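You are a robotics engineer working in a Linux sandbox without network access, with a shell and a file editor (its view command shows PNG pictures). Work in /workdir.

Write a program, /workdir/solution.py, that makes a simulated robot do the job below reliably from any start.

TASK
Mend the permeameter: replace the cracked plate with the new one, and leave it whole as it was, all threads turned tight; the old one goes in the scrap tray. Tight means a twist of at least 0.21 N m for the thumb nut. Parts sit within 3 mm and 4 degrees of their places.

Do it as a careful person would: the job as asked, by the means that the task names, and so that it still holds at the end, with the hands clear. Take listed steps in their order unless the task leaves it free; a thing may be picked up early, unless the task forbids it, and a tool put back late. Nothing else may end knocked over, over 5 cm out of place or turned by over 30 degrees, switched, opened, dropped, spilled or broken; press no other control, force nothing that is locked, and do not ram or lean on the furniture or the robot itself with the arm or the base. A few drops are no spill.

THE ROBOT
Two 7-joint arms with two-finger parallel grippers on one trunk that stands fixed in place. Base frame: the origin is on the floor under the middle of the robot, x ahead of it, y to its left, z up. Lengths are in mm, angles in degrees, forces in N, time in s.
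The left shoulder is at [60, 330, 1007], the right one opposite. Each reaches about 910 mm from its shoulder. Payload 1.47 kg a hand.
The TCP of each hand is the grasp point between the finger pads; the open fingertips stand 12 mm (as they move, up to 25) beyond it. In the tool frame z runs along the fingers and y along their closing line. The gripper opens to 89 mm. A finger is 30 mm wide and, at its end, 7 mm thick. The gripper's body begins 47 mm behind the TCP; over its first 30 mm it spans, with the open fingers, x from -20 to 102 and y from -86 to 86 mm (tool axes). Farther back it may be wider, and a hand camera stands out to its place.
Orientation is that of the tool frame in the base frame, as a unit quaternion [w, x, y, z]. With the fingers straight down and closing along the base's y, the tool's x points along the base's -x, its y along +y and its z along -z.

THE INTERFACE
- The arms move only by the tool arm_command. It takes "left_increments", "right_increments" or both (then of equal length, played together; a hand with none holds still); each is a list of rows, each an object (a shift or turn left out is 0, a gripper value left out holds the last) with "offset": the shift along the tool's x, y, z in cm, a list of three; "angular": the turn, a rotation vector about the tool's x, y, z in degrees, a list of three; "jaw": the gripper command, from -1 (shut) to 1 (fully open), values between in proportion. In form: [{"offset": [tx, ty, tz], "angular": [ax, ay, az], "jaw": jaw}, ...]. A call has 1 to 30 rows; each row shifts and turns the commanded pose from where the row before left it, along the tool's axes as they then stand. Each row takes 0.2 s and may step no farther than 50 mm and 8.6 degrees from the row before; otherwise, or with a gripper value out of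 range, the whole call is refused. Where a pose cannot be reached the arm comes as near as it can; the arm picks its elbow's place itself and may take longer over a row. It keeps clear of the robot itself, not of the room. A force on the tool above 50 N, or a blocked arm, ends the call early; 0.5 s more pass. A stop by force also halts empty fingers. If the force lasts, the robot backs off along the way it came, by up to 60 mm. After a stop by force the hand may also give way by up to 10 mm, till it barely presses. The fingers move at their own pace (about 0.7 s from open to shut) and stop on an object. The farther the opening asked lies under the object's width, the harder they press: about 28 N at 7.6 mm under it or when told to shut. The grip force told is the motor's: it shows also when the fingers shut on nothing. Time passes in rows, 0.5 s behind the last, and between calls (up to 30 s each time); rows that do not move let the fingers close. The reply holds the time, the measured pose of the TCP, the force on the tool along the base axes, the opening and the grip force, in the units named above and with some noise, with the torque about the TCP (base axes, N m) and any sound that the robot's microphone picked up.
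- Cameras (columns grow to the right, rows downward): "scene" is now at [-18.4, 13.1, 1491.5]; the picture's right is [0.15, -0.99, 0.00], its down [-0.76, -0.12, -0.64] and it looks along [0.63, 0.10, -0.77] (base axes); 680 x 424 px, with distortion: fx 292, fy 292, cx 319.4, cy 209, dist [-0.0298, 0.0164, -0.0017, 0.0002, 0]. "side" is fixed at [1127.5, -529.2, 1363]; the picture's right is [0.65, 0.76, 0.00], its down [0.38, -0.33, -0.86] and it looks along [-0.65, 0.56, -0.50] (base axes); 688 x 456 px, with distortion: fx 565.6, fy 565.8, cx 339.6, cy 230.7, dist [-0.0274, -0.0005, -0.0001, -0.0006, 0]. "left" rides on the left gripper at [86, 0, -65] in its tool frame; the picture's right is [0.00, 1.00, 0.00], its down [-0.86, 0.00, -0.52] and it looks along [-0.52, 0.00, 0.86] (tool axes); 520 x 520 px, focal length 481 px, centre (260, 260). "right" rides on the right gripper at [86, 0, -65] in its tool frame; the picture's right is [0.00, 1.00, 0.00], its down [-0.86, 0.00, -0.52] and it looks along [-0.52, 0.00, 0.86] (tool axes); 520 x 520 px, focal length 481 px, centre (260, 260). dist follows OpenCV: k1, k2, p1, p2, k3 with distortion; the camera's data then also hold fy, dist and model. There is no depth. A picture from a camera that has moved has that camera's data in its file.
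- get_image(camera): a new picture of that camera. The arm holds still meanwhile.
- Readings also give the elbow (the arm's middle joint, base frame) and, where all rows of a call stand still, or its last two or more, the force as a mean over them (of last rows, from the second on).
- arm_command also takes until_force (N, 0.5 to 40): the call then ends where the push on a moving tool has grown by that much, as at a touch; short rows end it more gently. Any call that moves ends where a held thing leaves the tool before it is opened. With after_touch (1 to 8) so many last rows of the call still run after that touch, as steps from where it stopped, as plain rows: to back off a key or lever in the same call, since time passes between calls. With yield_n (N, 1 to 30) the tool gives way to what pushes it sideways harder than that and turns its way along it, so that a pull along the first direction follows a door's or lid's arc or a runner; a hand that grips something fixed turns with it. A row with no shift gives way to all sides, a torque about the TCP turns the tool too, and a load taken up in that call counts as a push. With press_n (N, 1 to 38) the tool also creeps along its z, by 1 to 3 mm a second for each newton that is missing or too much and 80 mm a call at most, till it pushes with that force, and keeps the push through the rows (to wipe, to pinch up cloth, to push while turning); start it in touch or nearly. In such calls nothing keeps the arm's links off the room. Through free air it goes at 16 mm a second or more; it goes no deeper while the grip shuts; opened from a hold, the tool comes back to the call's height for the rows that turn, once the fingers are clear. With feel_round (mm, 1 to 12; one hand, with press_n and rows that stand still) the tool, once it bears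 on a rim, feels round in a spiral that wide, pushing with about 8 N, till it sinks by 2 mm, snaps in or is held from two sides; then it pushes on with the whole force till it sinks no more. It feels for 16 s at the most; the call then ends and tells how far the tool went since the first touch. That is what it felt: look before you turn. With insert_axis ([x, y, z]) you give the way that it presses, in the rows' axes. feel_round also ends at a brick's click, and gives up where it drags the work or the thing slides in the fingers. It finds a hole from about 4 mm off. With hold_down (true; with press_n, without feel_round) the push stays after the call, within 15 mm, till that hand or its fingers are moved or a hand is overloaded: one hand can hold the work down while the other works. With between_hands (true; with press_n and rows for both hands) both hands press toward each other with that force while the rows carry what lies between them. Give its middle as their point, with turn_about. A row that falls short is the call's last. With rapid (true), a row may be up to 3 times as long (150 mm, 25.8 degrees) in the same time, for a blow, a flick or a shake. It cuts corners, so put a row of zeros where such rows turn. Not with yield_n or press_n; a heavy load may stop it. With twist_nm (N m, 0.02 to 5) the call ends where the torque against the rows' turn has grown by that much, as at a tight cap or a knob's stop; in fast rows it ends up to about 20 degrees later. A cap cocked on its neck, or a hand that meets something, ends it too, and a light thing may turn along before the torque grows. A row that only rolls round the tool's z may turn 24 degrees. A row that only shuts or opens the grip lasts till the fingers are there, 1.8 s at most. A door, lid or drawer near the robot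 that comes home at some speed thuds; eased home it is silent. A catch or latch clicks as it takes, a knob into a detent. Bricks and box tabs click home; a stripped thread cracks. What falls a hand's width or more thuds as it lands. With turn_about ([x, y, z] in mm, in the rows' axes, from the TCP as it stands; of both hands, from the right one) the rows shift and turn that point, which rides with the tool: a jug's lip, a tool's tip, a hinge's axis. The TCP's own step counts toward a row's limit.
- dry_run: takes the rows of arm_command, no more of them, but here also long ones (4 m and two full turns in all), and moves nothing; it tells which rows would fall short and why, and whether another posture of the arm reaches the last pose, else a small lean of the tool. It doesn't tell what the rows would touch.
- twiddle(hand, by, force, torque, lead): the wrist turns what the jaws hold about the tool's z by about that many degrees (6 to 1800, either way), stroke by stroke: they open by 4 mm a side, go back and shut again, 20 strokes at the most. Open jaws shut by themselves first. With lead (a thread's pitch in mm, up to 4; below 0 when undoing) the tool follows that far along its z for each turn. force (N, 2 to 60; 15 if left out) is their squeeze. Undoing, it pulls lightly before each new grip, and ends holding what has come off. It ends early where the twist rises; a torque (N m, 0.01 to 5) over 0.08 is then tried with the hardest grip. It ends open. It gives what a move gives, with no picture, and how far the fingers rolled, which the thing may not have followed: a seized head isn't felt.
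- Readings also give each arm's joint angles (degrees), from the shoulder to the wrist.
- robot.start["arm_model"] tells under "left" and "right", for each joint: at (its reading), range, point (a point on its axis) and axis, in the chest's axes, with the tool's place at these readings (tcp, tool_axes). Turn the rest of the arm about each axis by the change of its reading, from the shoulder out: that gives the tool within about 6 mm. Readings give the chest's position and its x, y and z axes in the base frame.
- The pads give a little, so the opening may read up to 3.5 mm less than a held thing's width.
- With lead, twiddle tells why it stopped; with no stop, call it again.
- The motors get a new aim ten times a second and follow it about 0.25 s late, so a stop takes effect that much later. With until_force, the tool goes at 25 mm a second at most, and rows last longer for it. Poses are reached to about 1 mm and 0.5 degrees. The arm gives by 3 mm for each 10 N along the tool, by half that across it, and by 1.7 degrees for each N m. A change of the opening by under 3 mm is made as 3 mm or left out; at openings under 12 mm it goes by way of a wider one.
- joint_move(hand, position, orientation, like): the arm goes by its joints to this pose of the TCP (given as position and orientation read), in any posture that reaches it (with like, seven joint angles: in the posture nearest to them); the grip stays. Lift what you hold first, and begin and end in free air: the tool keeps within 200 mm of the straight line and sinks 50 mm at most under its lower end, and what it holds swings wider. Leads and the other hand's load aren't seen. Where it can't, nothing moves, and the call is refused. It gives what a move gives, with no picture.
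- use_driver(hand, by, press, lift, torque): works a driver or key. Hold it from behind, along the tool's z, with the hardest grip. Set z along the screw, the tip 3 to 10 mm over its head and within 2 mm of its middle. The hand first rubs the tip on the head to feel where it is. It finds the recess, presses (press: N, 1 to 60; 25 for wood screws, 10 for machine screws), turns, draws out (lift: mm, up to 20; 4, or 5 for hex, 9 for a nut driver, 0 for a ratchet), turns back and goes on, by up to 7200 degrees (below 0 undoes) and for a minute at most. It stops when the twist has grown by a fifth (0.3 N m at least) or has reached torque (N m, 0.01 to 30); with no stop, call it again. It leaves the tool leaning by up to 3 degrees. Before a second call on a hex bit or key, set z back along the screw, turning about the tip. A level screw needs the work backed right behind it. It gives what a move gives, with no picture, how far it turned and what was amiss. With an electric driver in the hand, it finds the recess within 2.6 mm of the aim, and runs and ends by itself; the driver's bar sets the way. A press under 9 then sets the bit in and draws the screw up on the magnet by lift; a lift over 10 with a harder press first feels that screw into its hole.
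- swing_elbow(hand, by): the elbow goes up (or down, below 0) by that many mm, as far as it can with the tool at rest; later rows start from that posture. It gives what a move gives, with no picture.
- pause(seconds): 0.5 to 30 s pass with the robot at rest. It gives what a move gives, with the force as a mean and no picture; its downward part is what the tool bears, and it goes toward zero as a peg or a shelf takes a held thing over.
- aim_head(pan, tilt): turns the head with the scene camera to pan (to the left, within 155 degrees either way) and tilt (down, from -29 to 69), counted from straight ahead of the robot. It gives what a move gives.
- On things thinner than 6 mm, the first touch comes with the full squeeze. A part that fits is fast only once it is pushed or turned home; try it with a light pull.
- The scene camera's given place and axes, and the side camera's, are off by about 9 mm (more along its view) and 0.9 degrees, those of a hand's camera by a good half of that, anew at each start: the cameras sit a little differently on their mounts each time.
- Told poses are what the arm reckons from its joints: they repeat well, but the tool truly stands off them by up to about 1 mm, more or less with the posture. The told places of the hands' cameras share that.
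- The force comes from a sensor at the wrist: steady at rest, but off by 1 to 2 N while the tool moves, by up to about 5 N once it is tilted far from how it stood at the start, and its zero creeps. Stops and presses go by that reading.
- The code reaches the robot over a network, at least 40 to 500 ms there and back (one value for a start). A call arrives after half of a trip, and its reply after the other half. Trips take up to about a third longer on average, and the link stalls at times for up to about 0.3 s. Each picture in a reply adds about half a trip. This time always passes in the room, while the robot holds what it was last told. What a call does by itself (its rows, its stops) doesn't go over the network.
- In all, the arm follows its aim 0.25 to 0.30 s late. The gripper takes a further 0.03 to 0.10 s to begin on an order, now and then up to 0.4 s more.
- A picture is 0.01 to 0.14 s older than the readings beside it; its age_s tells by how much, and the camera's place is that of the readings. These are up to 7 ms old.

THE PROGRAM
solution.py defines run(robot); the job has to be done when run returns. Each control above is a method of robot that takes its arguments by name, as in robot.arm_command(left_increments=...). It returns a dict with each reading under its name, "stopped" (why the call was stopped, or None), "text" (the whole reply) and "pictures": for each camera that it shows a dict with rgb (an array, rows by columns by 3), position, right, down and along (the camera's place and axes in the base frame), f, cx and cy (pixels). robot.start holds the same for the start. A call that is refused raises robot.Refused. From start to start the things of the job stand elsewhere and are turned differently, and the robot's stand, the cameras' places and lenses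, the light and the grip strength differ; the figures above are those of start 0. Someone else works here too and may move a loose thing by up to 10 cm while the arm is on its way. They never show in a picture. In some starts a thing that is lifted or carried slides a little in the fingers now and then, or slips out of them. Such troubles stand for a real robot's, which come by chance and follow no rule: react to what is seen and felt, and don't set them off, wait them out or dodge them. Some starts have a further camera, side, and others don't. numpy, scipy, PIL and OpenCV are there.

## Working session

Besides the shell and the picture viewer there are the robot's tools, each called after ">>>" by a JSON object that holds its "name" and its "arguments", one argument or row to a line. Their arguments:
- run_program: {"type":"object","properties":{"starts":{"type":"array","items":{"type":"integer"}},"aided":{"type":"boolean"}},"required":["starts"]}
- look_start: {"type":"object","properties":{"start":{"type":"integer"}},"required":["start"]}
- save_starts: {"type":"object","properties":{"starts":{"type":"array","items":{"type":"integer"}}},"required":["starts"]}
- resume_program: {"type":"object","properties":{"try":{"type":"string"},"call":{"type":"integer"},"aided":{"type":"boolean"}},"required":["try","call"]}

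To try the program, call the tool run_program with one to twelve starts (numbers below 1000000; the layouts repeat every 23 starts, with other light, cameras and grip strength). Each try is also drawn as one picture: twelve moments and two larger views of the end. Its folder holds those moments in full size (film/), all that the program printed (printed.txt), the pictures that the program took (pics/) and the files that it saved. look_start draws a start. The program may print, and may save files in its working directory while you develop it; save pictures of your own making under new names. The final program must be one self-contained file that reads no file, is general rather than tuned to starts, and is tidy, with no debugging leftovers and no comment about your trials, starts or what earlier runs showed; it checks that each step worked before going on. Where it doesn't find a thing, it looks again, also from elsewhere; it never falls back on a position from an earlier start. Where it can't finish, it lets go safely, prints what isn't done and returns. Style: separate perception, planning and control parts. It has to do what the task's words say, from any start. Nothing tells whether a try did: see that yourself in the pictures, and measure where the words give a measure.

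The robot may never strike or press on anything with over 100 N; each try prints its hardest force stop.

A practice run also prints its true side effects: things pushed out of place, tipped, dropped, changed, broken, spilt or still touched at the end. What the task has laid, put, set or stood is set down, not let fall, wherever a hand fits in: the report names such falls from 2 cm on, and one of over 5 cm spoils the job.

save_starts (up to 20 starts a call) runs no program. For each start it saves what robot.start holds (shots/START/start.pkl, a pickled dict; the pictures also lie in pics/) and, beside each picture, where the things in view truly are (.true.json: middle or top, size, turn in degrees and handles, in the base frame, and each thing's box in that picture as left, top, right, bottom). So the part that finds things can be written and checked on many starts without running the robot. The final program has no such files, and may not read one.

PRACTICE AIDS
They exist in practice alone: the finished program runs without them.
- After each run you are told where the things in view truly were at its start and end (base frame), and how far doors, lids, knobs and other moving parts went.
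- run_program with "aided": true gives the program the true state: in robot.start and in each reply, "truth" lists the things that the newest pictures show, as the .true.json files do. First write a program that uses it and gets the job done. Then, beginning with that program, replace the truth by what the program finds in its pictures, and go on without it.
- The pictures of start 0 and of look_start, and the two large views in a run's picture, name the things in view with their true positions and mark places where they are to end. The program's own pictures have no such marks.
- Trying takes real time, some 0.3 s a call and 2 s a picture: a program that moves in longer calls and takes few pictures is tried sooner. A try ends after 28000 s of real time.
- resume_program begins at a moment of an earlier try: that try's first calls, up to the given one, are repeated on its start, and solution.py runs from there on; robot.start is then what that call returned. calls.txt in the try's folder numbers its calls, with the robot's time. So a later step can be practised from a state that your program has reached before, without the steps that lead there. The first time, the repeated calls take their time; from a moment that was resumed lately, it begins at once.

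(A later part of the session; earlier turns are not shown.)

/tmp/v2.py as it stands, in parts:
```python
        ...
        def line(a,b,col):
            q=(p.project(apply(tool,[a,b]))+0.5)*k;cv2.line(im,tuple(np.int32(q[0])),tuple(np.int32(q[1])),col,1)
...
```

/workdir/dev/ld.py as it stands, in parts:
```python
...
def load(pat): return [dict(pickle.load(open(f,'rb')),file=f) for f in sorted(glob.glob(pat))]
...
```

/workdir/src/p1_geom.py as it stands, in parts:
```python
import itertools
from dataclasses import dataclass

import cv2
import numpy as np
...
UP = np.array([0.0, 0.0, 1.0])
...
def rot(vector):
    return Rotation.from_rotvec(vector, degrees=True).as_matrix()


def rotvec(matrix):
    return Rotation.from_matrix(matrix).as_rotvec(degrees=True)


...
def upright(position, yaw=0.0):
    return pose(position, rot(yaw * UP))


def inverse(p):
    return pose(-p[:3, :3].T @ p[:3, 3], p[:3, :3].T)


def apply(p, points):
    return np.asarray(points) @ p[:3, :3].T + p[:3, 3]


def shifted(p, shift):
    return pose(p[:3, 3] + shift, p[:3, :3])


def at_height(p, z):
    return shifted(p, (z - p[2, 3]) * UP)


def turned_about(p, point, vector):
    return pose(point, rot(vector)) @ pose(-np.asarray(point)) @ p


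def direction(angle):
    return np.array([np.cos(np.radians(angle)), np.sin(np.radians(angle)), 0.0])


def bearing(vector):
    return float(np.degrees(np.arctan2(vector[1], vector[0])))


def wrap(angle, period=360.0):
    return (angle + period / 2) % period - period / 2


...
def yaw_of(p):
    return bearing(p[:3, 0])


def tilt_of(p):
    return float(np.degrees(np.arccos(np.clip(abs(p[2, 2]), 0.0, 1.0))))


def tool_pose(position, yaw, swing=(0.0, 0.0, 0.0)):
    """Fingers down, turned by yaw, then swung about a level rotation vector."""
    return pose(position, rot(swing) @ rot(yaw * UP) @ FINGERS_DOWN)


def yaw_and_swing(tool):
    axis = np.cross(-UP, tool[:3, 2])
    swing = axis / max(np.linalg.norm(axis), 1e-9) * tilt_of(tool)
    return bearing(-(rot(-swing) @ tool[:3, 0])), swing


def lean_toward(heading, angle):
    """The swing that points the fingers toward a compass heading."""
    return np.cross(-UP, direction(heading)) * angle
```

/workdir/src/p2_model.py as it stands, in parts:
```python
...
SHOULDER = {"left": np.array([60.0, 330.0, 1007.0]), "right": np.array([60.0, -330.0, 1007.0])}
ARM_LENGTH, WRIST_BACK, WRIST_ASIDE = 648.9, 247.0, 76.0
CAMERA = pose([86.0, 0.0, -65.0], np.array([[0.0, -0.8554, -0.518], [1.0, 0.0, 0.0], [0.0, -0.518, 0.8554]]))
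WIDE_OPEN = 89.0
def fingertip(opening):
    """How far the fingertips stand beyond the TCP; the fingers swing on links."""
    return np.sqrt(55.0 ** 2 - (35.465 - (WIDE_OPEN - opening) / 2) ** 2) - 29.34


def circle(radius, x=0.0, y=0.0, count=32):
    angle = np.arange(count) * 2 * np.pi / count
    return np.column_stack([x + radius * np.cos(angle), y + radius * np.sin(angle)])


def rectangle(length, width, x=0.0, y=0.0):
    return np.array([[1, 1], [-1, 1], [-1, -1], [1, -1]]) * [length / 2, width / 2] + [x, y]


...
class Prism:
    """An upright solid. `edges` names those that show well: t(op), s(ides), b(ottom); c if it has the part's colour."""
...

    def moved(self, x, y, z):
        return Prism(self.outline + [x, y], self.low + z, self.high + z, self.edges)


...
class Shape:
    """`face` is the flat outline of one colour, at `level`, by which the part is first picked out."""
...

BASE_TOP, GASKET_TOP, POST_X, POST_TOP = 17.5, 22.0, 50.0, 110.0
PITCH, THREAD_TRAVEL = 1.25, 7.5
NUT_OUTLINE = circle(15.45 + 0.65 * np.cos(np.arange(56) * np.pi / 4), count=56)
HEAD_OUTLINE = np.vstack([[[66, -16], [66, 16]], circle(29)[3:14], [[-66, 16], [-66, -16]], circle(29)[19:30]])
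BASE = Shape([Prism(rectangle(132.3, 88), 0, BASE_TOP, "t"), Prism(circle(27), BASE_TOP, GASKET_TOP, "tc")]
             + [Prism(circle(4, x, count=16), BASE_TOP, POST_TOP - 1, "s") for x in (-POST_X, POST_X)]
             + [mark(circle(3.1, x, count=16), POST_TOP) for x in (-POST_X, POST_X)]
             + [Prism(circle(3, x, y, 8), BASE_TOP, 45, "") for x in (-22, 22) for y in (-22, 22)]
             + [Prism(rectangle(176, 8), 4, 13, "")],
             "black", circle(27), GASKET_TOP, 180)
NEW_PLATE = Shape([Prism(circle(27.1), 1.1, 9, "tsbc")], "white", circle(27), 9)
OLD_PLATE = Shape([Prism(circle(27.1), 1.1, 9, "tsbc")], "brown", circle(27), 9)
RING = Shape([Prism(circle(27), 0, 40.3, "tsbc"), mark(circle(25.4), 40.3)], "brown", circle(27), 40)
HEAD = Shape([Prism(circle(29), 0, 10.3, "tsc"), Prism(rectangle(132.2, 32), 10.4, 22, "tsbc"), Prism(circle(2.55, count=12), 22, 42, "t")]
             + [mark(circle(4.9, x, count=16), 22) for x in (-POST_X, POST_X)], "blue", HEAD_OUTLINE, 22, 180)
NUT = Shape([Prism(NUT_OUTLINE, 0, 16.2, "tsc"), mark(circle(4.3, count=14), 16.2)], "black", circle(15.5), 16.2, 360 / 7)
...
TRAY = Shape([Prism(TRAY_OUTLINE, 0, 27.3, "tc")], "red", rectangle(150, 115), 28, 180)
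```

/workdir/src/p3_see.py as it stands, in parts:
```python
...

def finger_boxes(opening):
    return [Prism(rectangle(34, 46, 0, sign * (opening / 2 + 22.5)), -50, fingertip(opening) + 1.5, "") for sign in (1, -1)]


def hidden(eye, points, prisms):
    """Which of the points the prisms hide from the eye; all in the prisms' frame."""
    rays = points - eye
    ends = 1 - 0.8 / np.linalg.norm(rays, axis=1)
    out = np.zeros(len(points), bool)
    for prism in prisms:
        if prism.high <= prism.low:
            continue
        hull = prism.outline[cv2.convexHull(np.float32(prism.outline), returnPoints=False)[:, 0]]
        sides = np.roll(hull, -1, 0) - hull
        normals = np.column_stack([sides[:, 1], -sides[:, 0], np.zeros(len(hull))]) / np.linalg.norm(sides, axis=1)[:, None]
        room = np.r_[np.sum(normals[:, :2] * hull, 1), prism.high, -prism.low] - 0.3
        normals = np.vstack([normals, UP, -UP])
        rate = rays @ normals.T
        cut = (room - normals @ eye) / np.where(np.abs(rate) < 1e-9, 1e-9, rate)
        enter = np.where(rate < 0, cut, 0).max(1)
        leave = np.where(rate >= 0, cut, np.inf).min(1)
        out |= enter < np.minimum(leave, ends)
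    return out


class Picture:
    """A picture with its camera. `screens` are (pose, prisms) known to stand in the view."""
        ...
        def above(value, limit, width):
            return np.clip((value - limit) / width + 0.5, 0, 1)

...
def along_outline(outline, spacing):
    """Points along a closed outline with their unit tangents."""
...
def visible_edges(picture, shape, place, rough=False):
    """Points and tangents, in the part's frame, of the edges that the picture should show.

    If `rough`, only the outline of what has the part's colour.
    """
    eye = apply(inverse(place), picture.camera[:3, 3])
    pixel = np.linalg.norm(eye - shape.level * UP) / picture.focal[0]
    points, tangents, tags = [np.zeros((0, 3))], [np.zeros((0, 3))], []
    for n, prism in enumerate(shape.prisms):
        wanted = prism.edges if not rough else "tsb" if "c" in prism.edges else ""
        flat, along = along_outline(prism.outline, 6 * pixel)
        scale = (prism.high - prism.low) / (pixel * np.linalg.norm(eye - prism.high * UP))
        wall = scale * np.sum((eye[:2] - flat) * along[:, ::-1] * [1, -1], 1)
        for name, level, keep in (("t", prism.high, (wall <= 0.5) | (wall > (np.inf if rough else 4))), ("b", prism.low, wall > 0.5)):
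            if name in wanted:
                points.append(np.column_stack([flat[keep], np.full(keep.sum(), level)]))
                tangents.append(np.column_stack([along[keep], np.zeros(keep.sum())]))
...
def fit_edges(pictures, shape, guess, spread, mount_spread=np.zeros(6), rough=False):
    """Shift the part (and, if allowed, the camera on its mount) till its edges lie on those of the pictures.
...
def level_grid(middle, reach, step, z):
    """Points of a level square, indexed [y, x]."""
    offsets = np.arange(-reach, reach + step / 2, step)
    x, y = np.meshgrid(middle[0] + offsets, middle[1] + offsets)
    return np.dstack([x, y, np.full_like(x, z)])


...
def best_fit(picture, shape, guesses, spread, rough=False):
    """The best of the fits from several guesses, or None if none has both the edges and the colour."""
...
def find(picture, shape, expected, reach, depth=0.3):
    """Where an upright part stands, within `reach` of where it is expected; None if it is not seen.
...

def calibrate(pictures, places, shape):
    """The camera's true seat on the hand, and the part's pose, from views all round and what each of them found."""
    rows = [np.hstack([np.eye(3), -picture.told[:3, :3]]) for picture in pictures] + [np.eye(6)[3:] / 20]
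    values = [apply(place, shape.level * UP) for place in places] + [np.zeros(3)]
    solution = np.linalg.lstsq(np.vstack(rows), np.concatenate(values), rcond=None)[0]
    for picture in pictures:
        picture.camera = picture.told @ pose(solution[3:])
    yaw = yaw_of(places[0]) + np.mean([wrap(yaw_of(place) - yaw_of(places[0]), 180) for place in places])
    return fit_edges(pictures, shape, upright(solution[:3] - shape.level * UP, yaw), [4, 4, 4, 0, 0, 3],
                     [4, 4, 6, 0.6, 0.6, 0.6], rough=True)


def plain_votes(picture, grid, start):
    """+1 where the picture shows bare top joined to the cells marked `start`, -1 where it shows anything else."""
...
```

View /workdir/view/a.png

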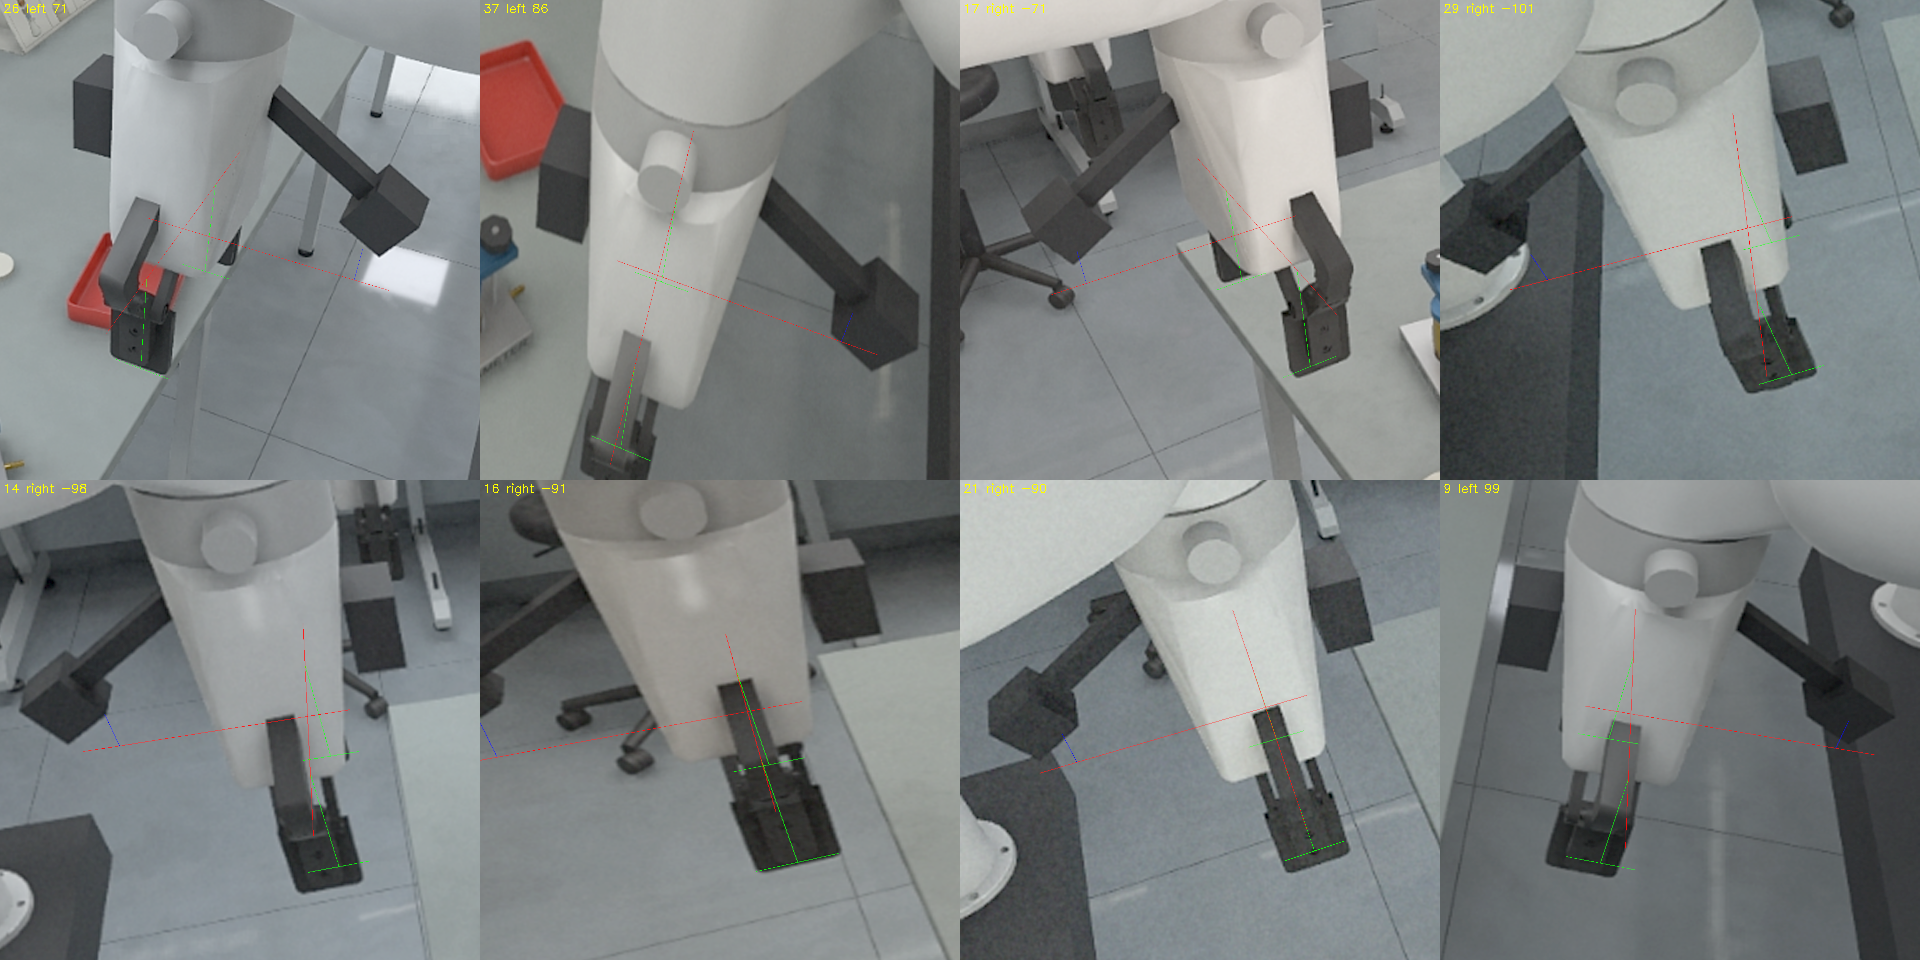

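```bash
cd /workdir; cp -r src src_v0
python - <<'E'
import re
p=open('src/p1_geom.py').read()
p=p.replace("from dataclasses import dataclass\n","from dataclasses import dataclass\nfrom functools import cached_property\n")
open('src/p1_geom.py','w').write(p)

p=open('src/p2_model.py').read()
p=p.replace('''    def moved(self, x, y, z):
        return Prism(self.outline + [x, y], self.low + z, self.high + z, self.edges)
''','''    def moved(self, shift, edges):
        return Prism(self.outline + shift[:2], self.low + shift[2], self.high + shift[2], edges)

    @cached_property
    def faces(self):
        """Outward normals and offsets of the planes that bound it; the underside comes last."""
        hull = self.outline[cv2.convexHull(np.float32(self.outline), returnPoints=False)[:, 0]]
        sides = np.roll(hull, -1, 0) - hull
        normals = np.column_stack([sides[:, 1], -sides[:, 0], np.zeros(len(hull))]) / np.linalg.norm(sides, axis=1)[:, None]
        return np.vstack([normals, UP, -UP]), np.r_[np.sum(normals[:, :2] * hull, 1), self.high, -self.low]
''')
p=p.replace('''def circle(radius''','''def hand_points(opening):
    """Points on the outside of the fingers, the body and the camera, in the tool's axes."""
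    fingers = [(x, sign * (opening / 2 + y), fingertip(opening) - z) for x in (-15, 0, 15) for sign in (1, -1)
               for y, z in ((0, 0), (7, 0), (12, 25), (25, 40), (42, 55))]
    return np.array([*fingers, *itertools.product((-20, 20), (-35, 0, 35), [-47]),
                     *itertools.product((-60, 0, 40), (-37, 0, 37), [-90]), *itertools.product((70, 92, 115), (-16, 16), [-60])])


def circle(radius''')
p=p.replace('''BASE_TOP, GASKET_TOP, POST_X, POST_TOP = 17.5, 22.0, 50.0, 110.0
PITCH, THREAD_TRAVEL = 1.25, 7.5
''','''USUAL_BENCH_HEIGHT = 740.0      # only to begin the search; the true height is then seen and felt
BASE_TOP, GASKET_TOP, PIN_TOP, POST_X, POST_TOP = 17.5, 22.0, 45.0, 50.0, 110.0
HEAD_DISC_TOP, TRAY_FLOOR = 10.3, 4.0
PITCH, THREAD_TRAVEL = 1.25, 7.3
''')
p=p.replace("BASE_TOP, 45, \"\")","BASE_TOP, PIN_TOP, \"\")").replace("circle(29), 0, 10.3,","circle(29), 0, HEAD_DISC_TOP,")
p+='''TRAY_WALLS = ([Prism(rectangle(150, 4, 0, y), 0, 28) for y in (-55.5, 55.5)]
              + [Prism(rectangle(4, 115, x, 0), 0, 28) for x in (-73, 73)])
CELL_BULK = [Prism(rectangle(176, 88), 0, BASE_TOP), Prism(rectangle(134, 58), 0, POST_TOP + 3)]


@dataclass(eq=False)
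class Part:
    name: str
    shape: Shape
    width: float = 0.0          # between the pads
    tips: float = 0.0           # how far over its underside the fingertips grip
    seat: tuple = (0, 0, 0)     # its place in the cell
    entry: float = 0.0          # the level in the cell at which it meets the pins or posts that guide it
    place: np.ndarray = None    # where it was last seen

    @property
    def opening(self):
        return self.width + 13

    @property
    def thin(self):
        return self.shape.level < 10


def cell_shape(stack, untouched=False):
    """The base with these parts on it. Once a part has been moved, its edges no longer tell where the base is."""
    top = next((part for part in reversed(stack) if part.shape is not NUT), Part("base", BASE))
    prisms = [prism.moved(np.zeros(3), prism.edges.replace("c", "") if stack else prism.edges) for prism in BASE.prisms]
    for part in stack:
        for prism in part.shape.prisms:
            edges = "" if part is not top else prism.edges if untouched else "c" * ("c" in prism.edges)
            prisms.append(prism.moved(part.seat, edges))
    return Shape(prisms, top.shape.colour, top.shape.face, top.seat[2] + top.shape.level, 180)
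'''
open('src/p2_model.py','w').write(p)

p=open('src/p3_see.py').read()
a=p.index("        hull = prism.outline[cv2");b=p.index("        rate = rays @")
p=p[:a]+"        normals, offsets = prism.faces\n"+p[b:]
p=p.replace("cut = (room - normals @ eye)","cut = (offsets - 0.3 - normals @ eye)")
p=p.replace("    points, tangents, tags = [np.zeros((0, 3))], [np.zeros((0, 3))], []\n    for n, prism in enumerate(shape.prisms):","    points, tangents = [np.zeros((0, 3))], [np.zeros((0, 3))]\n    for prism in shape.prisms:")
p=re.sub(r"\n *tags \+= .*","",p);p=re.sub(r"\n *picture\.tags = .*","",p);p=re.sub(r"\n *picture\.dbg = .*","",p)
p=p.replace('''def calibrate(pictures''','''def find_cell(picture, stacks, expected):
    """Where the cell stands, if it is seen with one of these stacks of parts on it."""
    fit = fit_edges([picture], cell_shape(stacks[0]), expected, [3, 3, 0, 0, 0, 3])
    if fit.edges >= 50 and fit.support > 0.75:
        return fit.place
    places = (find(picture, cell_shape(stack), expected, SEARCH_REACH) for stack in stacks)
    return next((place for place in places if place is not None), None)


def find_on_cell(picture, part, seat):
    """The pose of a part that lies on the cell, be it seated or caught higher up; None if it is not there."""
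    spread = [3, 3, 3, 3, 3, 10 if part.shape.period else 0]
    fit = best_fit(picture, part.shape, [seat], spread)
    if fit is None or fit.support < 0.8:
        rises = np.linspace(0, part.entry - part.seat[2], 5)
        fits = [fit, best_fit(picture, part.shape, [shifted(seat, rise * UP) for rise in rises], [8, 8, 4, 8, 8, spread[5]], True)]
        fit = max((f for f in fits if f), key=lambda f: f.support, default=None)
    return None if fit is None else fit.place


def find_in_hand(picture, shape, held):
    """A gripped part's pose in the tool's axes, given how it was thought to sit; None if it is not made out.

    The pads leave it free only to slide between them and to tip about their closing line.
    """
    guess, yaw = picture.tool @ held, {HEAD.period: 2, NUT.period: 10}.get(shape.period, 0)
    fit = best_fit(picture, shape, [guess], [3, 1.5, 2, 0, 4, yaw])
    if fit is None or fit.support < 0.75:
        guesses = [guess @ pose((0, 0, z), rot([0, tip, 0])) for z in (0, -6) for tip in (-14, 0, 14)]
        fits = [fit, best_fit(picture, shape, guesses, [6, 1.5, 4, 0, 8, yaw], True)]
        fit = max((f for f in fits if f), key=lambda f: f.support, default=None)
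    if fit is None:
        return None
    change = inverse(guess) @ fit.place
    tip = np.degrees(np.arctan2(change[0, 2], change[2, 2]))
    if abs(tip) < 2.5:
        level = guess @ upright(change[:3, 3], yaw_of(change))
        change, tip = inverse(guess) @ fit_edges([picture], shape, level, [3, 1.5, 2, 0, 0, yaw]).place, 0.0
    return held @ pose(change[:3, 3], rot([0, tip, 0])) @ upright((0, 0, 0), yaw_of(change) if shape is HEAD else 0.0)


def calibrate(pictures''')
p=p.replace('''def finger_boxes''','''SEARCH_REACH = 130.0


def finger_boxes''')
open('src/p3_see.py','w').write(p)
E
cat > src/p4_plan.py <<'E'
# ======================================================================
# PLANNING
# ======================================================================

TRAVEL_HEIGHT = 172.0       # of the TCP over the bench: anything carried then clears the cell
ROLLS = (180, 160, 200, 140, 220, 120, 240, 100, 260, 80, 280, 60, 300)     # at 180 the hand's camera points outward
LEANS = tuple(range(0, 26, 2))
MAP_STEP = 4.0


def azimuth(side, point):
    return bearing(point - SHOULDER[side])


def slack(side, tool):
    """How far the arm is from its full stretch at this pose."""
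    axis = tool[:3, 2]
    arm = tool[:3, 3] - WRIST_BACK * axis - SHOULDER[side]
    along = arm @ axis
    return ARM_LENGTH - np.hypot(along, np.linalg.norm(arm - along * axis) - WRIST_ASIDE)


def in_reach(side, tool, pivot):
    """The pose, leaned outward about a point by as much as the arm needs to reach it."""
    for _ in range(40):
        if slack(side, tool) < 5:
            tool = turned_about(tool, pivot, lean_toward(azimuth(side, pivot), 1.0))
    return tool


def aloft(side, tool, level):
    """The pose, raised to travel over a bench at this level."""
    tool = at_height(tool, max(level + TRAVEL_HEIGHT, tool[2, 3]))
    return in_reach(side, tool, tool[:3, 3])


def view_pose(side, target, level, distance, roll, pitch=0.0, aside=0.0):
    """A pose from which the hand's camera looks at a point, or a little aside of it; None if there is none."""
    yaw = azimuth(side, target) + roll
    turn = tool_pose((0, 0, 0), yaw, lean_toward(yaw, pitch))
    for away in np.arange(distance, distance + 130, 10):
        tool = in_reach(side, shifted(turn, target - apply(turn @ CAMERA, [aside, 0, away])), target)
        if tool[2, 3] > level + TRAVEL_HEIGHT - 10:
            return tool if slack(side, tool) >= 5 and tilt_of(tool) < 36 else None
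    return None


def views_all_round(side, target, level, backward):
    views = [(50, 220, 0, 30), (115, 190, 12, -30), (180, 230, -8, 0), (245, 190, 12, 30), (310, 220, -8, -30)]
    tools = [view_pose(side, target, level, distance, roll, pitch, aside) for roll, distance, pitch, aside in views]
    return [tool for tool in tools[::-1 if backward else 1] if tool is not None]


def nominal_hold(part, lean=0.0):
    """The part's pose in the tool's axes, when gripped with the fingers leaning about their closing line."""
    tool, tip = tool_pose((0, 0, 0), 0.0, lean_toward(180, lean)), fingertip(part.width)
    pinch, lowest = apply(tool, [[-0.4 * lean, 0, tip], [-15, 0, tip]])
    return inverse(shifted(tool, [-pinch[0], 0, part.tips - lowest[2]]))


def tipped(held, lean):
    """The hold with which a plate is leaned further than it was gripped, its lower edge on the floor."""
    return held @ inverse(turned_about(np.eye(4), [27, 0, 0], lean_toward(180, lean)))


def tool_for(side, held, point, roll):
    """The tool's pose when the part that it holds stands at a point."""
    return upright(point, azimuth(side, point) + roll) @ inverse(held)


def rolls_along(side, place):
    """The rolls at which the pads are parallel to a thing's long side, the easiest first."""
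    roll = (yaw_of(place) - azimuth(side, place[:3, 3])) % 180
    return sorted((r for r in (roll, roll + 180) if 40 <= r <= 320), key=lambda r: abs(r - 180))


def lean_needed(side, part, point):
    fits = (lean for lean in LEANS if slack(side, tool_for(side, nominal_hold(part, lean), point, 180)) >= 9)
    return next(fits, np.inf)


def nut_slack(side, cell):
    """The arm's slack where it has to lift the farther nut straight off its post."""
    return min(slack(side, tool_pose(apply(cell, [x, 0, POST_TOP + 35]), 0.0)) for x in (-POST_X, POST_X))


def drawn_near(side, cell):
    """The place to which the cell has to be slid for this arm to work on it."""
    while nut_slack(side, cell) < 20:
        cell = shifted(cell, -direction(azimuth(side, cell[:3, 3])))
    return cell


def gaps(points, solids):
    """How far each point is from the solids, given as (pose, prisms), or from the room below them."""
    least = np.full(len(points), np.inf)
    for place, prisms in solids:
        local = apply(inverse(place), points)
        for normals, offsets in (prism.faces for prism in prisms):
            least = np.minimum(least, (local @ normals[:-1].T - offsets[:-1]).max(1))
    return least


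class Bench:
    """What is known of the bench and of the things on it."""

    def __init__(self):
        self.nuts = [Part("thumb nut", NUT, 31, 3.0, (x, 0, 93), POST_TOP) for x in (POST_X, -POST_X)]
        self.head = Part("head", HEAD, 32, 12.5, (0, 0, 71), POST_TOP)
        self.ring = Part("soil ring", RING, 54, 16.0, (0, 0, 31), PIN_TOP)
        self.old_plate = Part("cracked plate", OLD_PLATE, 54, 1.5, (0, 0, GASKET_TOP), PIN_TOP)
        self.new_plate = Part("new plate", NEW_PLATE, 54, 1.5, (0, 0, GASKET_TOP), PIN_TOP)
        self.tray = Part("scrap tray", TRAY)
        self.stack = [self.old_plate, self.ring, self.head, *self.nuts]     # what is on the base, from the bottom up
        self.loose = [self.new_plate, self.tray]                            # what stands on the bench
        self.cell = Part("cell", cell_shape(self.stack, untouched=True))
        self.level = USUAL_BENCH_HEIGHT
        self.grid = self.room = self.headroom = None

    def seat_of(self, part):
        return self.cell.place @ pose(part.seat)

    def others(self, *but):
        return [(part.place, part.shape.prisms) for part in self.loose if part not in but and part.place is not None]

    def solids(self, *but):
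        return [(self.cell.place, CELL_BULK)] + self.others(*but)

    def chart(self, pictures, weights):
        """Map the bare top, and what rises from it or behind it, from pictures taken round the cell."""
        self.grid = level_grid(self.cell.place[:3, 3], 560, MAP_STEP, self.level)
        apart = gaps(self.grid.reshape(-1, 3), self.solids()).reshape(self.grid.shape[:2])
        start = (apart > 15) & (np.linalg.norm(self.grid - self.cell.place[:3, 3], axis=2) < 110)
        votes = np.zeros(apart.shape)
        for picture, weight in zip(pictures, weights):
            picture.screens += [(self.cell.place, self.cell.shape.prisms)] + self.others()
            votes += weight * plain_votes(picture, self.grid, start)
        bare = votes > 0
        strange = (votes < 0) & (apart > 35) & np.maximum.accumulate(bare, axis=1)
        self.room = ndimage.distance_transform_edt(bare) * MAP_STEP
        self.headroom = ndimage.distance_transform_edt(~ndimage.binary_opening(strange, iterations=2)) * MAP_STEP

    def read(self, layer, points):
        cells = (points[:, :2] - self.grid[0, 0, :2]) / MAP_STEP
        return ndimage.map_coordinates(layer, cells.T[::-1], order=1)

    def rule_out(self, point):
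        self.room = np.minimum(self.room, np.maximum(np.linalg.norm(self.grid - point, axis=2) - 30, 0))

    def clearance(self, tool, part, solids):
        """Room round the open hand. Unknown things count against a pose but don't forbid it."""
        points = apply(tool, hand_points(part.opening))
        return min(gaps(points, solids).min(), max(self.read(self.headroom, points).min(), 1.0))

    def plan_reach(self, side, part, holds, point, rolls, solids):
        """The first hold and pose in reach with room for the hand, else the roomiest; None if there is none."""
        best, most = None, 0.0
        for held, roll in itertools.product(holds, rolls):
            tool = tool_for(side, held, point, roll)
            room = self.clearance(tool, part, solids) if slack(side, tool) >= 8 else 0.0
            if room >= 8:
                return held, tool
            if room > most:
                best, most = (held, tool), room
        return best

    def plan_grip(self, side, part, leans):
        rolls = rolls_along(side, part.place) if part.shape is HEAD else ROLLS
        return self.plan_reach(side, part, [nominal_hold(part, lean) for lean in leans], part.place[:3, 3], rolls, self.solids(part))

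    def plan_scrap(self, side, held):
        point = apply(self.tray.place, TRAY_FLOOR * UP)
        solids = self.solids(self.tray) + [(self.tray.place, TRAY_WALLS)]
        return self.plan_reach(side, self.old_plate, [tipped(held, lean) for lean in LEANS[:8]], point, ROLLS, solids)

    def plan_cell(self, side, held, point):
        """In the cell the fingers pass between the pins, across the line of the posts."""
        roll = rolls_along(side, self.cell.place)[0]
        return upright(point, azimuth(side, self.cell.place[:3, 3]) + roll) @ inverse(held)

    def plan_parking(self, side, part, held, taker):
        """A pose at which to set a held part down on bare top, where the taker's arm can grip it from straight above."""
        points = self.grid[::2, ::2][self.room[::2, ::2] > 25]
        far = {name: np.linalg.norm(points[:, :2] - shoulder[:2], axis=1) for name, shoulder in SHOULDER.items()}
        shared = np.maximum(*far.values())
        cost = shared if taker != side else np.linalg.norm(points - self.cell.place[:3, 3], axis=1) + 2 * np.maximum(760 - shared, 0)
        solids, rim = self.solids(part), along_outline(part.shape.face, 10.0)[0]
        rim, radius = np.column_stack([rim, np.ones(len(rim))]), np.linalg.norm(rim, axis=1).min()
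        holds = [tipped(held, lean) for lean in LEANS[:5]] if part.thin else [held]
        for apart, margin in ((40, 30), (30, 20), (20, 10)):
            good = (gaps(points, solids) > radius + apart) & (self.read(self.room, points) > radius + margin)
            good &= (far[taker] > 380) & (far[taker] < 700) & (far[side] < 800)
            for hold, point in itertools.product(holds, points[good][np.argsort(cost[good])]):
                for roll in ROLLS[:9]:
                    tool = tool_for(side, hold, point, roll)
                    outline = apply(upright(point, azimuth(side, point) + roll), rim)
                    if (slack(side, tool) >= 12 and self.read(self.room, outline).min() >= margin
                            and gaps(outline, solids).min() >= apart and self.clearance(tool, part, solids) >= apart / 2):
                        return tool, point
        return None
E
cat > src/p5_control.py <<'E'
# ======================================================================
# CONTROL
# ======================================================================

TOUCH = 3.5         # N
TIGHT = 0.32        # N m, half as much again as is asked


class Mishap(Exception):
    """A step did not go as it should; it can be tried again."""


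class Link:
    """The robot, with its latest readings."""

    def __init__(self, robot):
        self.robot, self.readings = robot, robot.start

    def call(self, name, **arguments):
        try:
            self.readings = getattr(self.robot, name)(**arguments)
        except self.robot.Refused as refusal:
            raise Mishap(f"the robot refused: {refusal}") from refusal
        return self.readings

    def picture(self, camera):
        return self.robot.get_image(camera=camera)["pictures"][camera]

    def look_from_head(self, pan):
        self.call("aim_head", pan=pan, tilt=48)
        return Picture(self.picture("scene"))


class Hand:
    """One arm with its gripper and camera. `load` is the part in its fingers and `held` that part's pose there."""

    def __init__(self, link, side, bench):
        self.link, self.side, self.bench = link, side, bench
        self.aim, self.resting = self.pose, False
        self.mount, self.calibrated = np.eye(4), False
        self.load = self.held = None

    def read(self, name):
        return np.array(self.link.readings[f"{self.side}_{name}"], float)

    @property
    def pose(self):
        w, x, y, z = self.read("orientation")
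        return pose(self.read("position"), Rotation.from_quat([x, y, z, w]).as_matrix())

    @property
    def roll(self):
        return 180 + self.read("joint angles")[6] * (1 if self.side == "left" else -1)

    @property
    def opening(self):
        return float(self.read("grip_width"))

    def grips(self, part):
        return part.width - 5 < self.opening < part.width + 3 and self.read("gripper_force") > 5

    def play(self, rows, **options):
        """Run the rows; tells why they were stopped, if they were."""
        self.resting = False
        for first in range(0, len(rows), 30):
            batch = rows[first:first + 30]
            reply = self.link.call("arm_command", **{f"{self.side}_increments": batch}, **options)
            short = "out of reach" in reply["text"]
            for row in batch:
                self.aim = self.aim @ pose(10 * np.array(row.get("offset", [0, 0, 0])), rot(row.get("angular", [0, 0, 0])))
            if reply["stopped"] or short or "press_n" in options:
                self.aim = self.pose
            if self.load and not self.grips(self.load):
                lost = self.let_go()
                raise Mishap(f"the {lost.name} slipped out of the fingers")
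            if short:
                raise Mishap("a pose was out of reach")
            if reply["stopped"]:
                return reply["stopped"]
        return None

    def rows_to(self, target, step):
        """A straight way to a pose, turning the way round that keeps the wrist off its limit."""
        start = here = self.aim
        (yaw0, swing0), (yaw1, swing1) = yaw_and_swing(start), yaw_and_swing(target)
        now, then = azimuth(self.side, start[:3, 3]) + self.roll, azimuth(self.side, target[:3, 3])
        yaw0, yaw1 = now + wrap(yaw0 - now), then + (yaw1 - then) % 360
        shift = target[:3, 3] - start[:3, 3]
        if abs(wrap(yaw1 - yaw0)) < 3 and np.linalg.norm(shift[:2]) < 10:
            yaw1 = yaw0 + wrap(yaw1 - yaw0)
        count = int(max(np.linalg.norm(shift) / step, np.hypot(yaw1 - yaw0, np.linalg.norm(swing1 - swing0)) / 8)) + 1
        rows = []
        for t in np.arange(1, count + 1) / count:
            there = tool_pose(start[:3, 3] + t * shift, yaw0 + t * (yaw1 - yaw0), swing0 + t * (swing1 - swing0))
            change, here = inverse(here) @ there, there
            rows.append({"offset": (change[:3, 3] / 10).tolist(), "angular": rotvec(change[:3, :3]).tolist()})
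        return rows

    def move(self, target, step=30.0):
        stopped = self.play(self.rows_to(target, step))
        if stopped:
            raise Mishap(f"the arm was stopped: {stopped}")

    def feel(self, target, step=1.0, force=TOUCH):
        """Move toward a pose; tells whether something was touched on the way."""
        return self.play(self.rows_to(target, step), until_force=force) is not None

    def approach(self, target):
        if self.feel(target, 4.0, TOUCH + 1.5):
            raise Mishap("something is in the hand's way")

    def trim(self, target):
        """Take out what the arm has fallen short of a pose."""
        for _ in range(4):
            self.play([{}])
            self.aim = self.pose
            error = inverse(self.aim) @ target
            if np.linalg.norm(error[:2, 3]) < 0.35 and abs(error[2, 3]) < 0.7 and np.linalg.norm(rotvec(error[:3, :3])) < 0.4:
                break
            self.move(target)
        self.aim = target

    def rise(self):
        if self.aim[2, 3] < self.bench.level + TRAVEL_HEIGHT - 12:
            self.move(aloft(self.side, self.aim, self.bench.level), 20.0)

    def hover(self, target):
        self.rise()
        self.move(aloft(self.side, target, self.bench.level))

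    def rest(self):
        """Stand by, up and to the side, out of the other arm's way and of the head's view."""
        if not self.resting:
            point = SHOULDER[self.side] + [270, np.copysign(100, SHOULDER[self.side][1]), 113]
            self.hover(tool_pose(point, azimuth(self.side, point) + np.clip(self.roll, 60, 300)))
            self.resting = True

    def jaws(self, opening):
        self.play([{"jaw": float(np.clip(2 * opening / WIDE_OPEN - 1, -1, 1))}])

    def shut_on(self, part):
        self.jaws(part.width - 15)
        if not self.grips(part):
            raise Mishap(f"the fingers closed to {self.opening:.0f} mm, not on the {part.name}")

    def let_go(self):
        """Open the fingers; the part is then thought to stand where it was held."""
        part, self.load = self.load, None
        place = self.pose @ self.held
        part.place = at_height(upright(place[:3, 3], yaw_of(place)), self.bench.level)
        self.bench.loose.append(part)
        self.jaws(part.opening)
        return part

    def look(self):
        self.play([{}])
        picture = Picture(self.link.picture(self.side), self.pose[:3, 3], self.opening, self.mount)
        if self.load:
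            held = find_in_hand(picture, self.load.shape, self.held)
            self.held, self.hold_seen = (self.held, False) if held is None else (held, True)
            picture.screens.append((picture.tool @ self.held, self.load.shape.prisms))
        return picture

    def touch_down(self, tool, margin):
        """Come down gently on what should be met at this pose; tells how far above it that was."""
        self.approach(shifted(tool, margin * UP))
        if not self.feel(shifted(tool, -margin * UP)):
            raise Mishap("there was nothing to be felt below")
        self.play([{}])
        self.aim = self.pose
        return self.aim[2, 3] - tool[2, 3]

    def grasp(self, part, tool, floor):
        """Grip a part from above. A thin one is gripped at a height felt from the floor beside it."""
        if part.thin:
            low = part.tips + floor + (fingertip(part.width) - fingertip(part.opening)) * abs(tool[2, 2])
            error = self.touch_down(shifted(tool, -low * UP), 5.0)
            if error > 4:
                raise Mishap(f"the fingers came down on something beside the {part.name}")
            tool = shifted(tool, error * UP)
            self.move(tool)
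        else:
            self.approach(tool)
        self.trim(tool)
        self.shut_on(part)

    def twiddle(self, seated, by, **options):
        """Turn a nut, on the axis of the pose in which it is gripped when seated; tells why it stopped."""
        height = np.clip(self.pose[2, 3], seated[2, 3], seated[2, 3] + THREAD_TRAVEL + 2)
        if not self.load:
            self.trim(tool_pose([*seated[:2, 3], height], yaw_and_swing(self.pose)[0]))
        reply = self.link.call("twiddle", hand=self.side, by=by, lead=float(np.copysign(PITCH, by)), **options)
        self.aim = self.pose
        return reply["stopped"] or ""
E
python - <<'E'
import pickle,numpy as np
from scipy.spatial.transform import Rotation as R
for s in range(40):
    st=pickle.load(open(f'/workdir/shots/{s}/start.pkl','rb'))
    if s<23 or s>36: print(s,*[(np.round(st[h+'_position']).astype(int).tolist(),np.round(st[h+'_joint angles']).astype(int).tolist()) for h in('left','right')],np.round(st['chest position']))
E
```

```text
0 ([359, 155, 1127], [60, -27, -22, 114, -10, 91, -140]) ([429, -173, 1045], [84, -26, -50, 119, -20, 79, -139]) [  -0.    0. 1007.]
1 ([446, 121, 1050], [42, -8, -12, 112, -2, 76, -150]) ([410, -215, 1024], [78, -35, -48, 127, -26, 79, -138]) [   0.    0. 1007.]
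2 ([423, 185, 1038], [66, -22, -38, 122, -14, 76, -146]) ([380, -93, 1101], [47, -15, -8, 110, -2, 85, -141]) [  -0.   -0. 1007.]
3 ([412, 313, 1036], [46, -31, -35, 129, -18, 78, -161]) ([459, -57, 1102], [28, 2, 7, 93, 0, 86, -145]) [  -0.    0. 1007.]
4 ([373, 118, 1123], [52, -19, -14, 110, -5, 89, -141]) ([415, -205, 1090], [80, -31, -45, 115, -22, 88, -140]) [  -0.    0. 1007.]
5 ([371, 277, 1125], [68, -42, -36, 118, -24, 98, -143]) ([381, -91, 1125], [41, -14, -3, 106, -1, 88, -142]) [   0.   -0. 1007.]
6 ([421, 307, 1135], [80, -42, -48, 108, -30, 101, -146]) ([388, -53, 1111], [37, -9, 3, 103, 0, 86, -140]) [  -0.   -0. 1007.]
7 ([392, 246, 1087], [83, -45, -45, 120, -30, 94, -134]) ([438, -149, 1046], [84, -20, -50, 116, -15, 78, -141]) [  -0.   -0. 1007.]
8 ([406, 223, 1056], [83, -40, -48, 123, -28, 86, -135]) ([448, -116, 1034], [36, -7, -6, 114, -1, 74, -150]) [   0.    0. 1007.]
9 ([424, 301, 1033], [55, -30, -40, 127, -20, 78, -157]) ([381, -89, 1084], [46, -15, -8, 113, -2, 82, -141]) [  -0.   -0. 1007.]
10 ([444, 131, 1028], [48, -10, -19, 116, -3, 72, -150]) ([348, -179, 1102], [62, -33, -24, 122, -13, 89, -138]) [  -0.    0. 1007.]
11 ([421, 192, 1076], [38, -19, -14, 117, -5, 81, -155]) ([356, -163, 1112], [63, -30, -24, 118, -12, 90, -138]) [   0.   -0. 1007.]
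12 ([366, 283, 1101], [65, -44, -35, 123, -24, 95, -144]) ([384, -75, 1053], [43, -13, -4, 116, -1, 76, -141]) [  -0.    0. 1007.]
13 ([389, 251, 1104], [84, -45, -44, 118, -30, 97, -134]) ([371, -126, 1133], [58, -20, -19, 109, -7, 91, -140]) [   0.   -0. 1007.]
14 ([515, 372, 1050], [90, -38, -73, 106, -36, 88, -156]) ([461, -44, 1113], [28, 4, 8, 89, 0, 88, -144]) [  -0.    0. 1007.]
15 ([384, 258, 1078], [67, -39, -38, 124, -23, 89, -144]) ([383, -80, 1073], [44, -14, -5, 114, -1, 80, -141]) [   0.    0. 1007.]
16 ([426, 297, 1034], [28, -23, -19, 127, -8, 75, -168]) ([432, -167, 1031], [83, -24, -50, 120, -18, 76, -140]) [  -0.   -0. 1007.]
17 ([371, 276, 1074], [80, -52, -43, 126, -33, 97, -134]) ([381, -92, 1112], [47, -15, -9, 108, -2, 86, -141]) [   0.   -0. 1007.]
18 ([440, 303, 1035], [-67, -39, 54, 123, 31, 84, 156]) ([386, -69, 1094], [37, -12, 2, 109, 0, 83, -142]) [   0.   -0. 1007.]
19 ([391, 248, 1107], [68, -36, -37, 118, -20, 92, -144]) ([386, -60, 1094], [36, -10, 3, 107, 1, 83, -141]) [  -0.    0. 1007.]
20 ([442, 310, 1043], [66, -33, -50, 122, -25, 81, -154]) ([450, -110, 1058], [31, -6, -2, 109, 0, 77, -150]) [  -0.   -0. 1007.]
21 ([404, 225, 1086], [84, -40, -46, 118, -28, 91, -135]) ([382, -84, 1113], [45, -14, -6, 107, -2, 86, -141]) [  -0.   -0. 1007.]
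22 ([412, 271, 1089], [73, -38, -44, 118, -25, 91, -145]) ([451, -104, 1040], [29, -5, 1, 111, 0, 75, -150]) [   0.   -0. 1007.]
37 ([435, 401, 1099], [-58, -24, 37, 113, 14, 87, 156]) ([538, -24, 1037], [10, 20, 29, 82, -10, 80, -141]) [  -0.    0. 1007.]
38 ([393, 245, 1100], [84, -44, -44, 118, -29, 96, -135]) ([483, -108, 1054], [24, 0, 4, 103, 0, 77, -152]) [  -0.   -0. 1007.]
39 ([407, 221, 1033], [77, -36, -46, 127, -25, 81, -139]) ([372, -123, 1072], [56, -22, -18, 120, -7, 81, -140]) [  -0.    0. 1007.]
```

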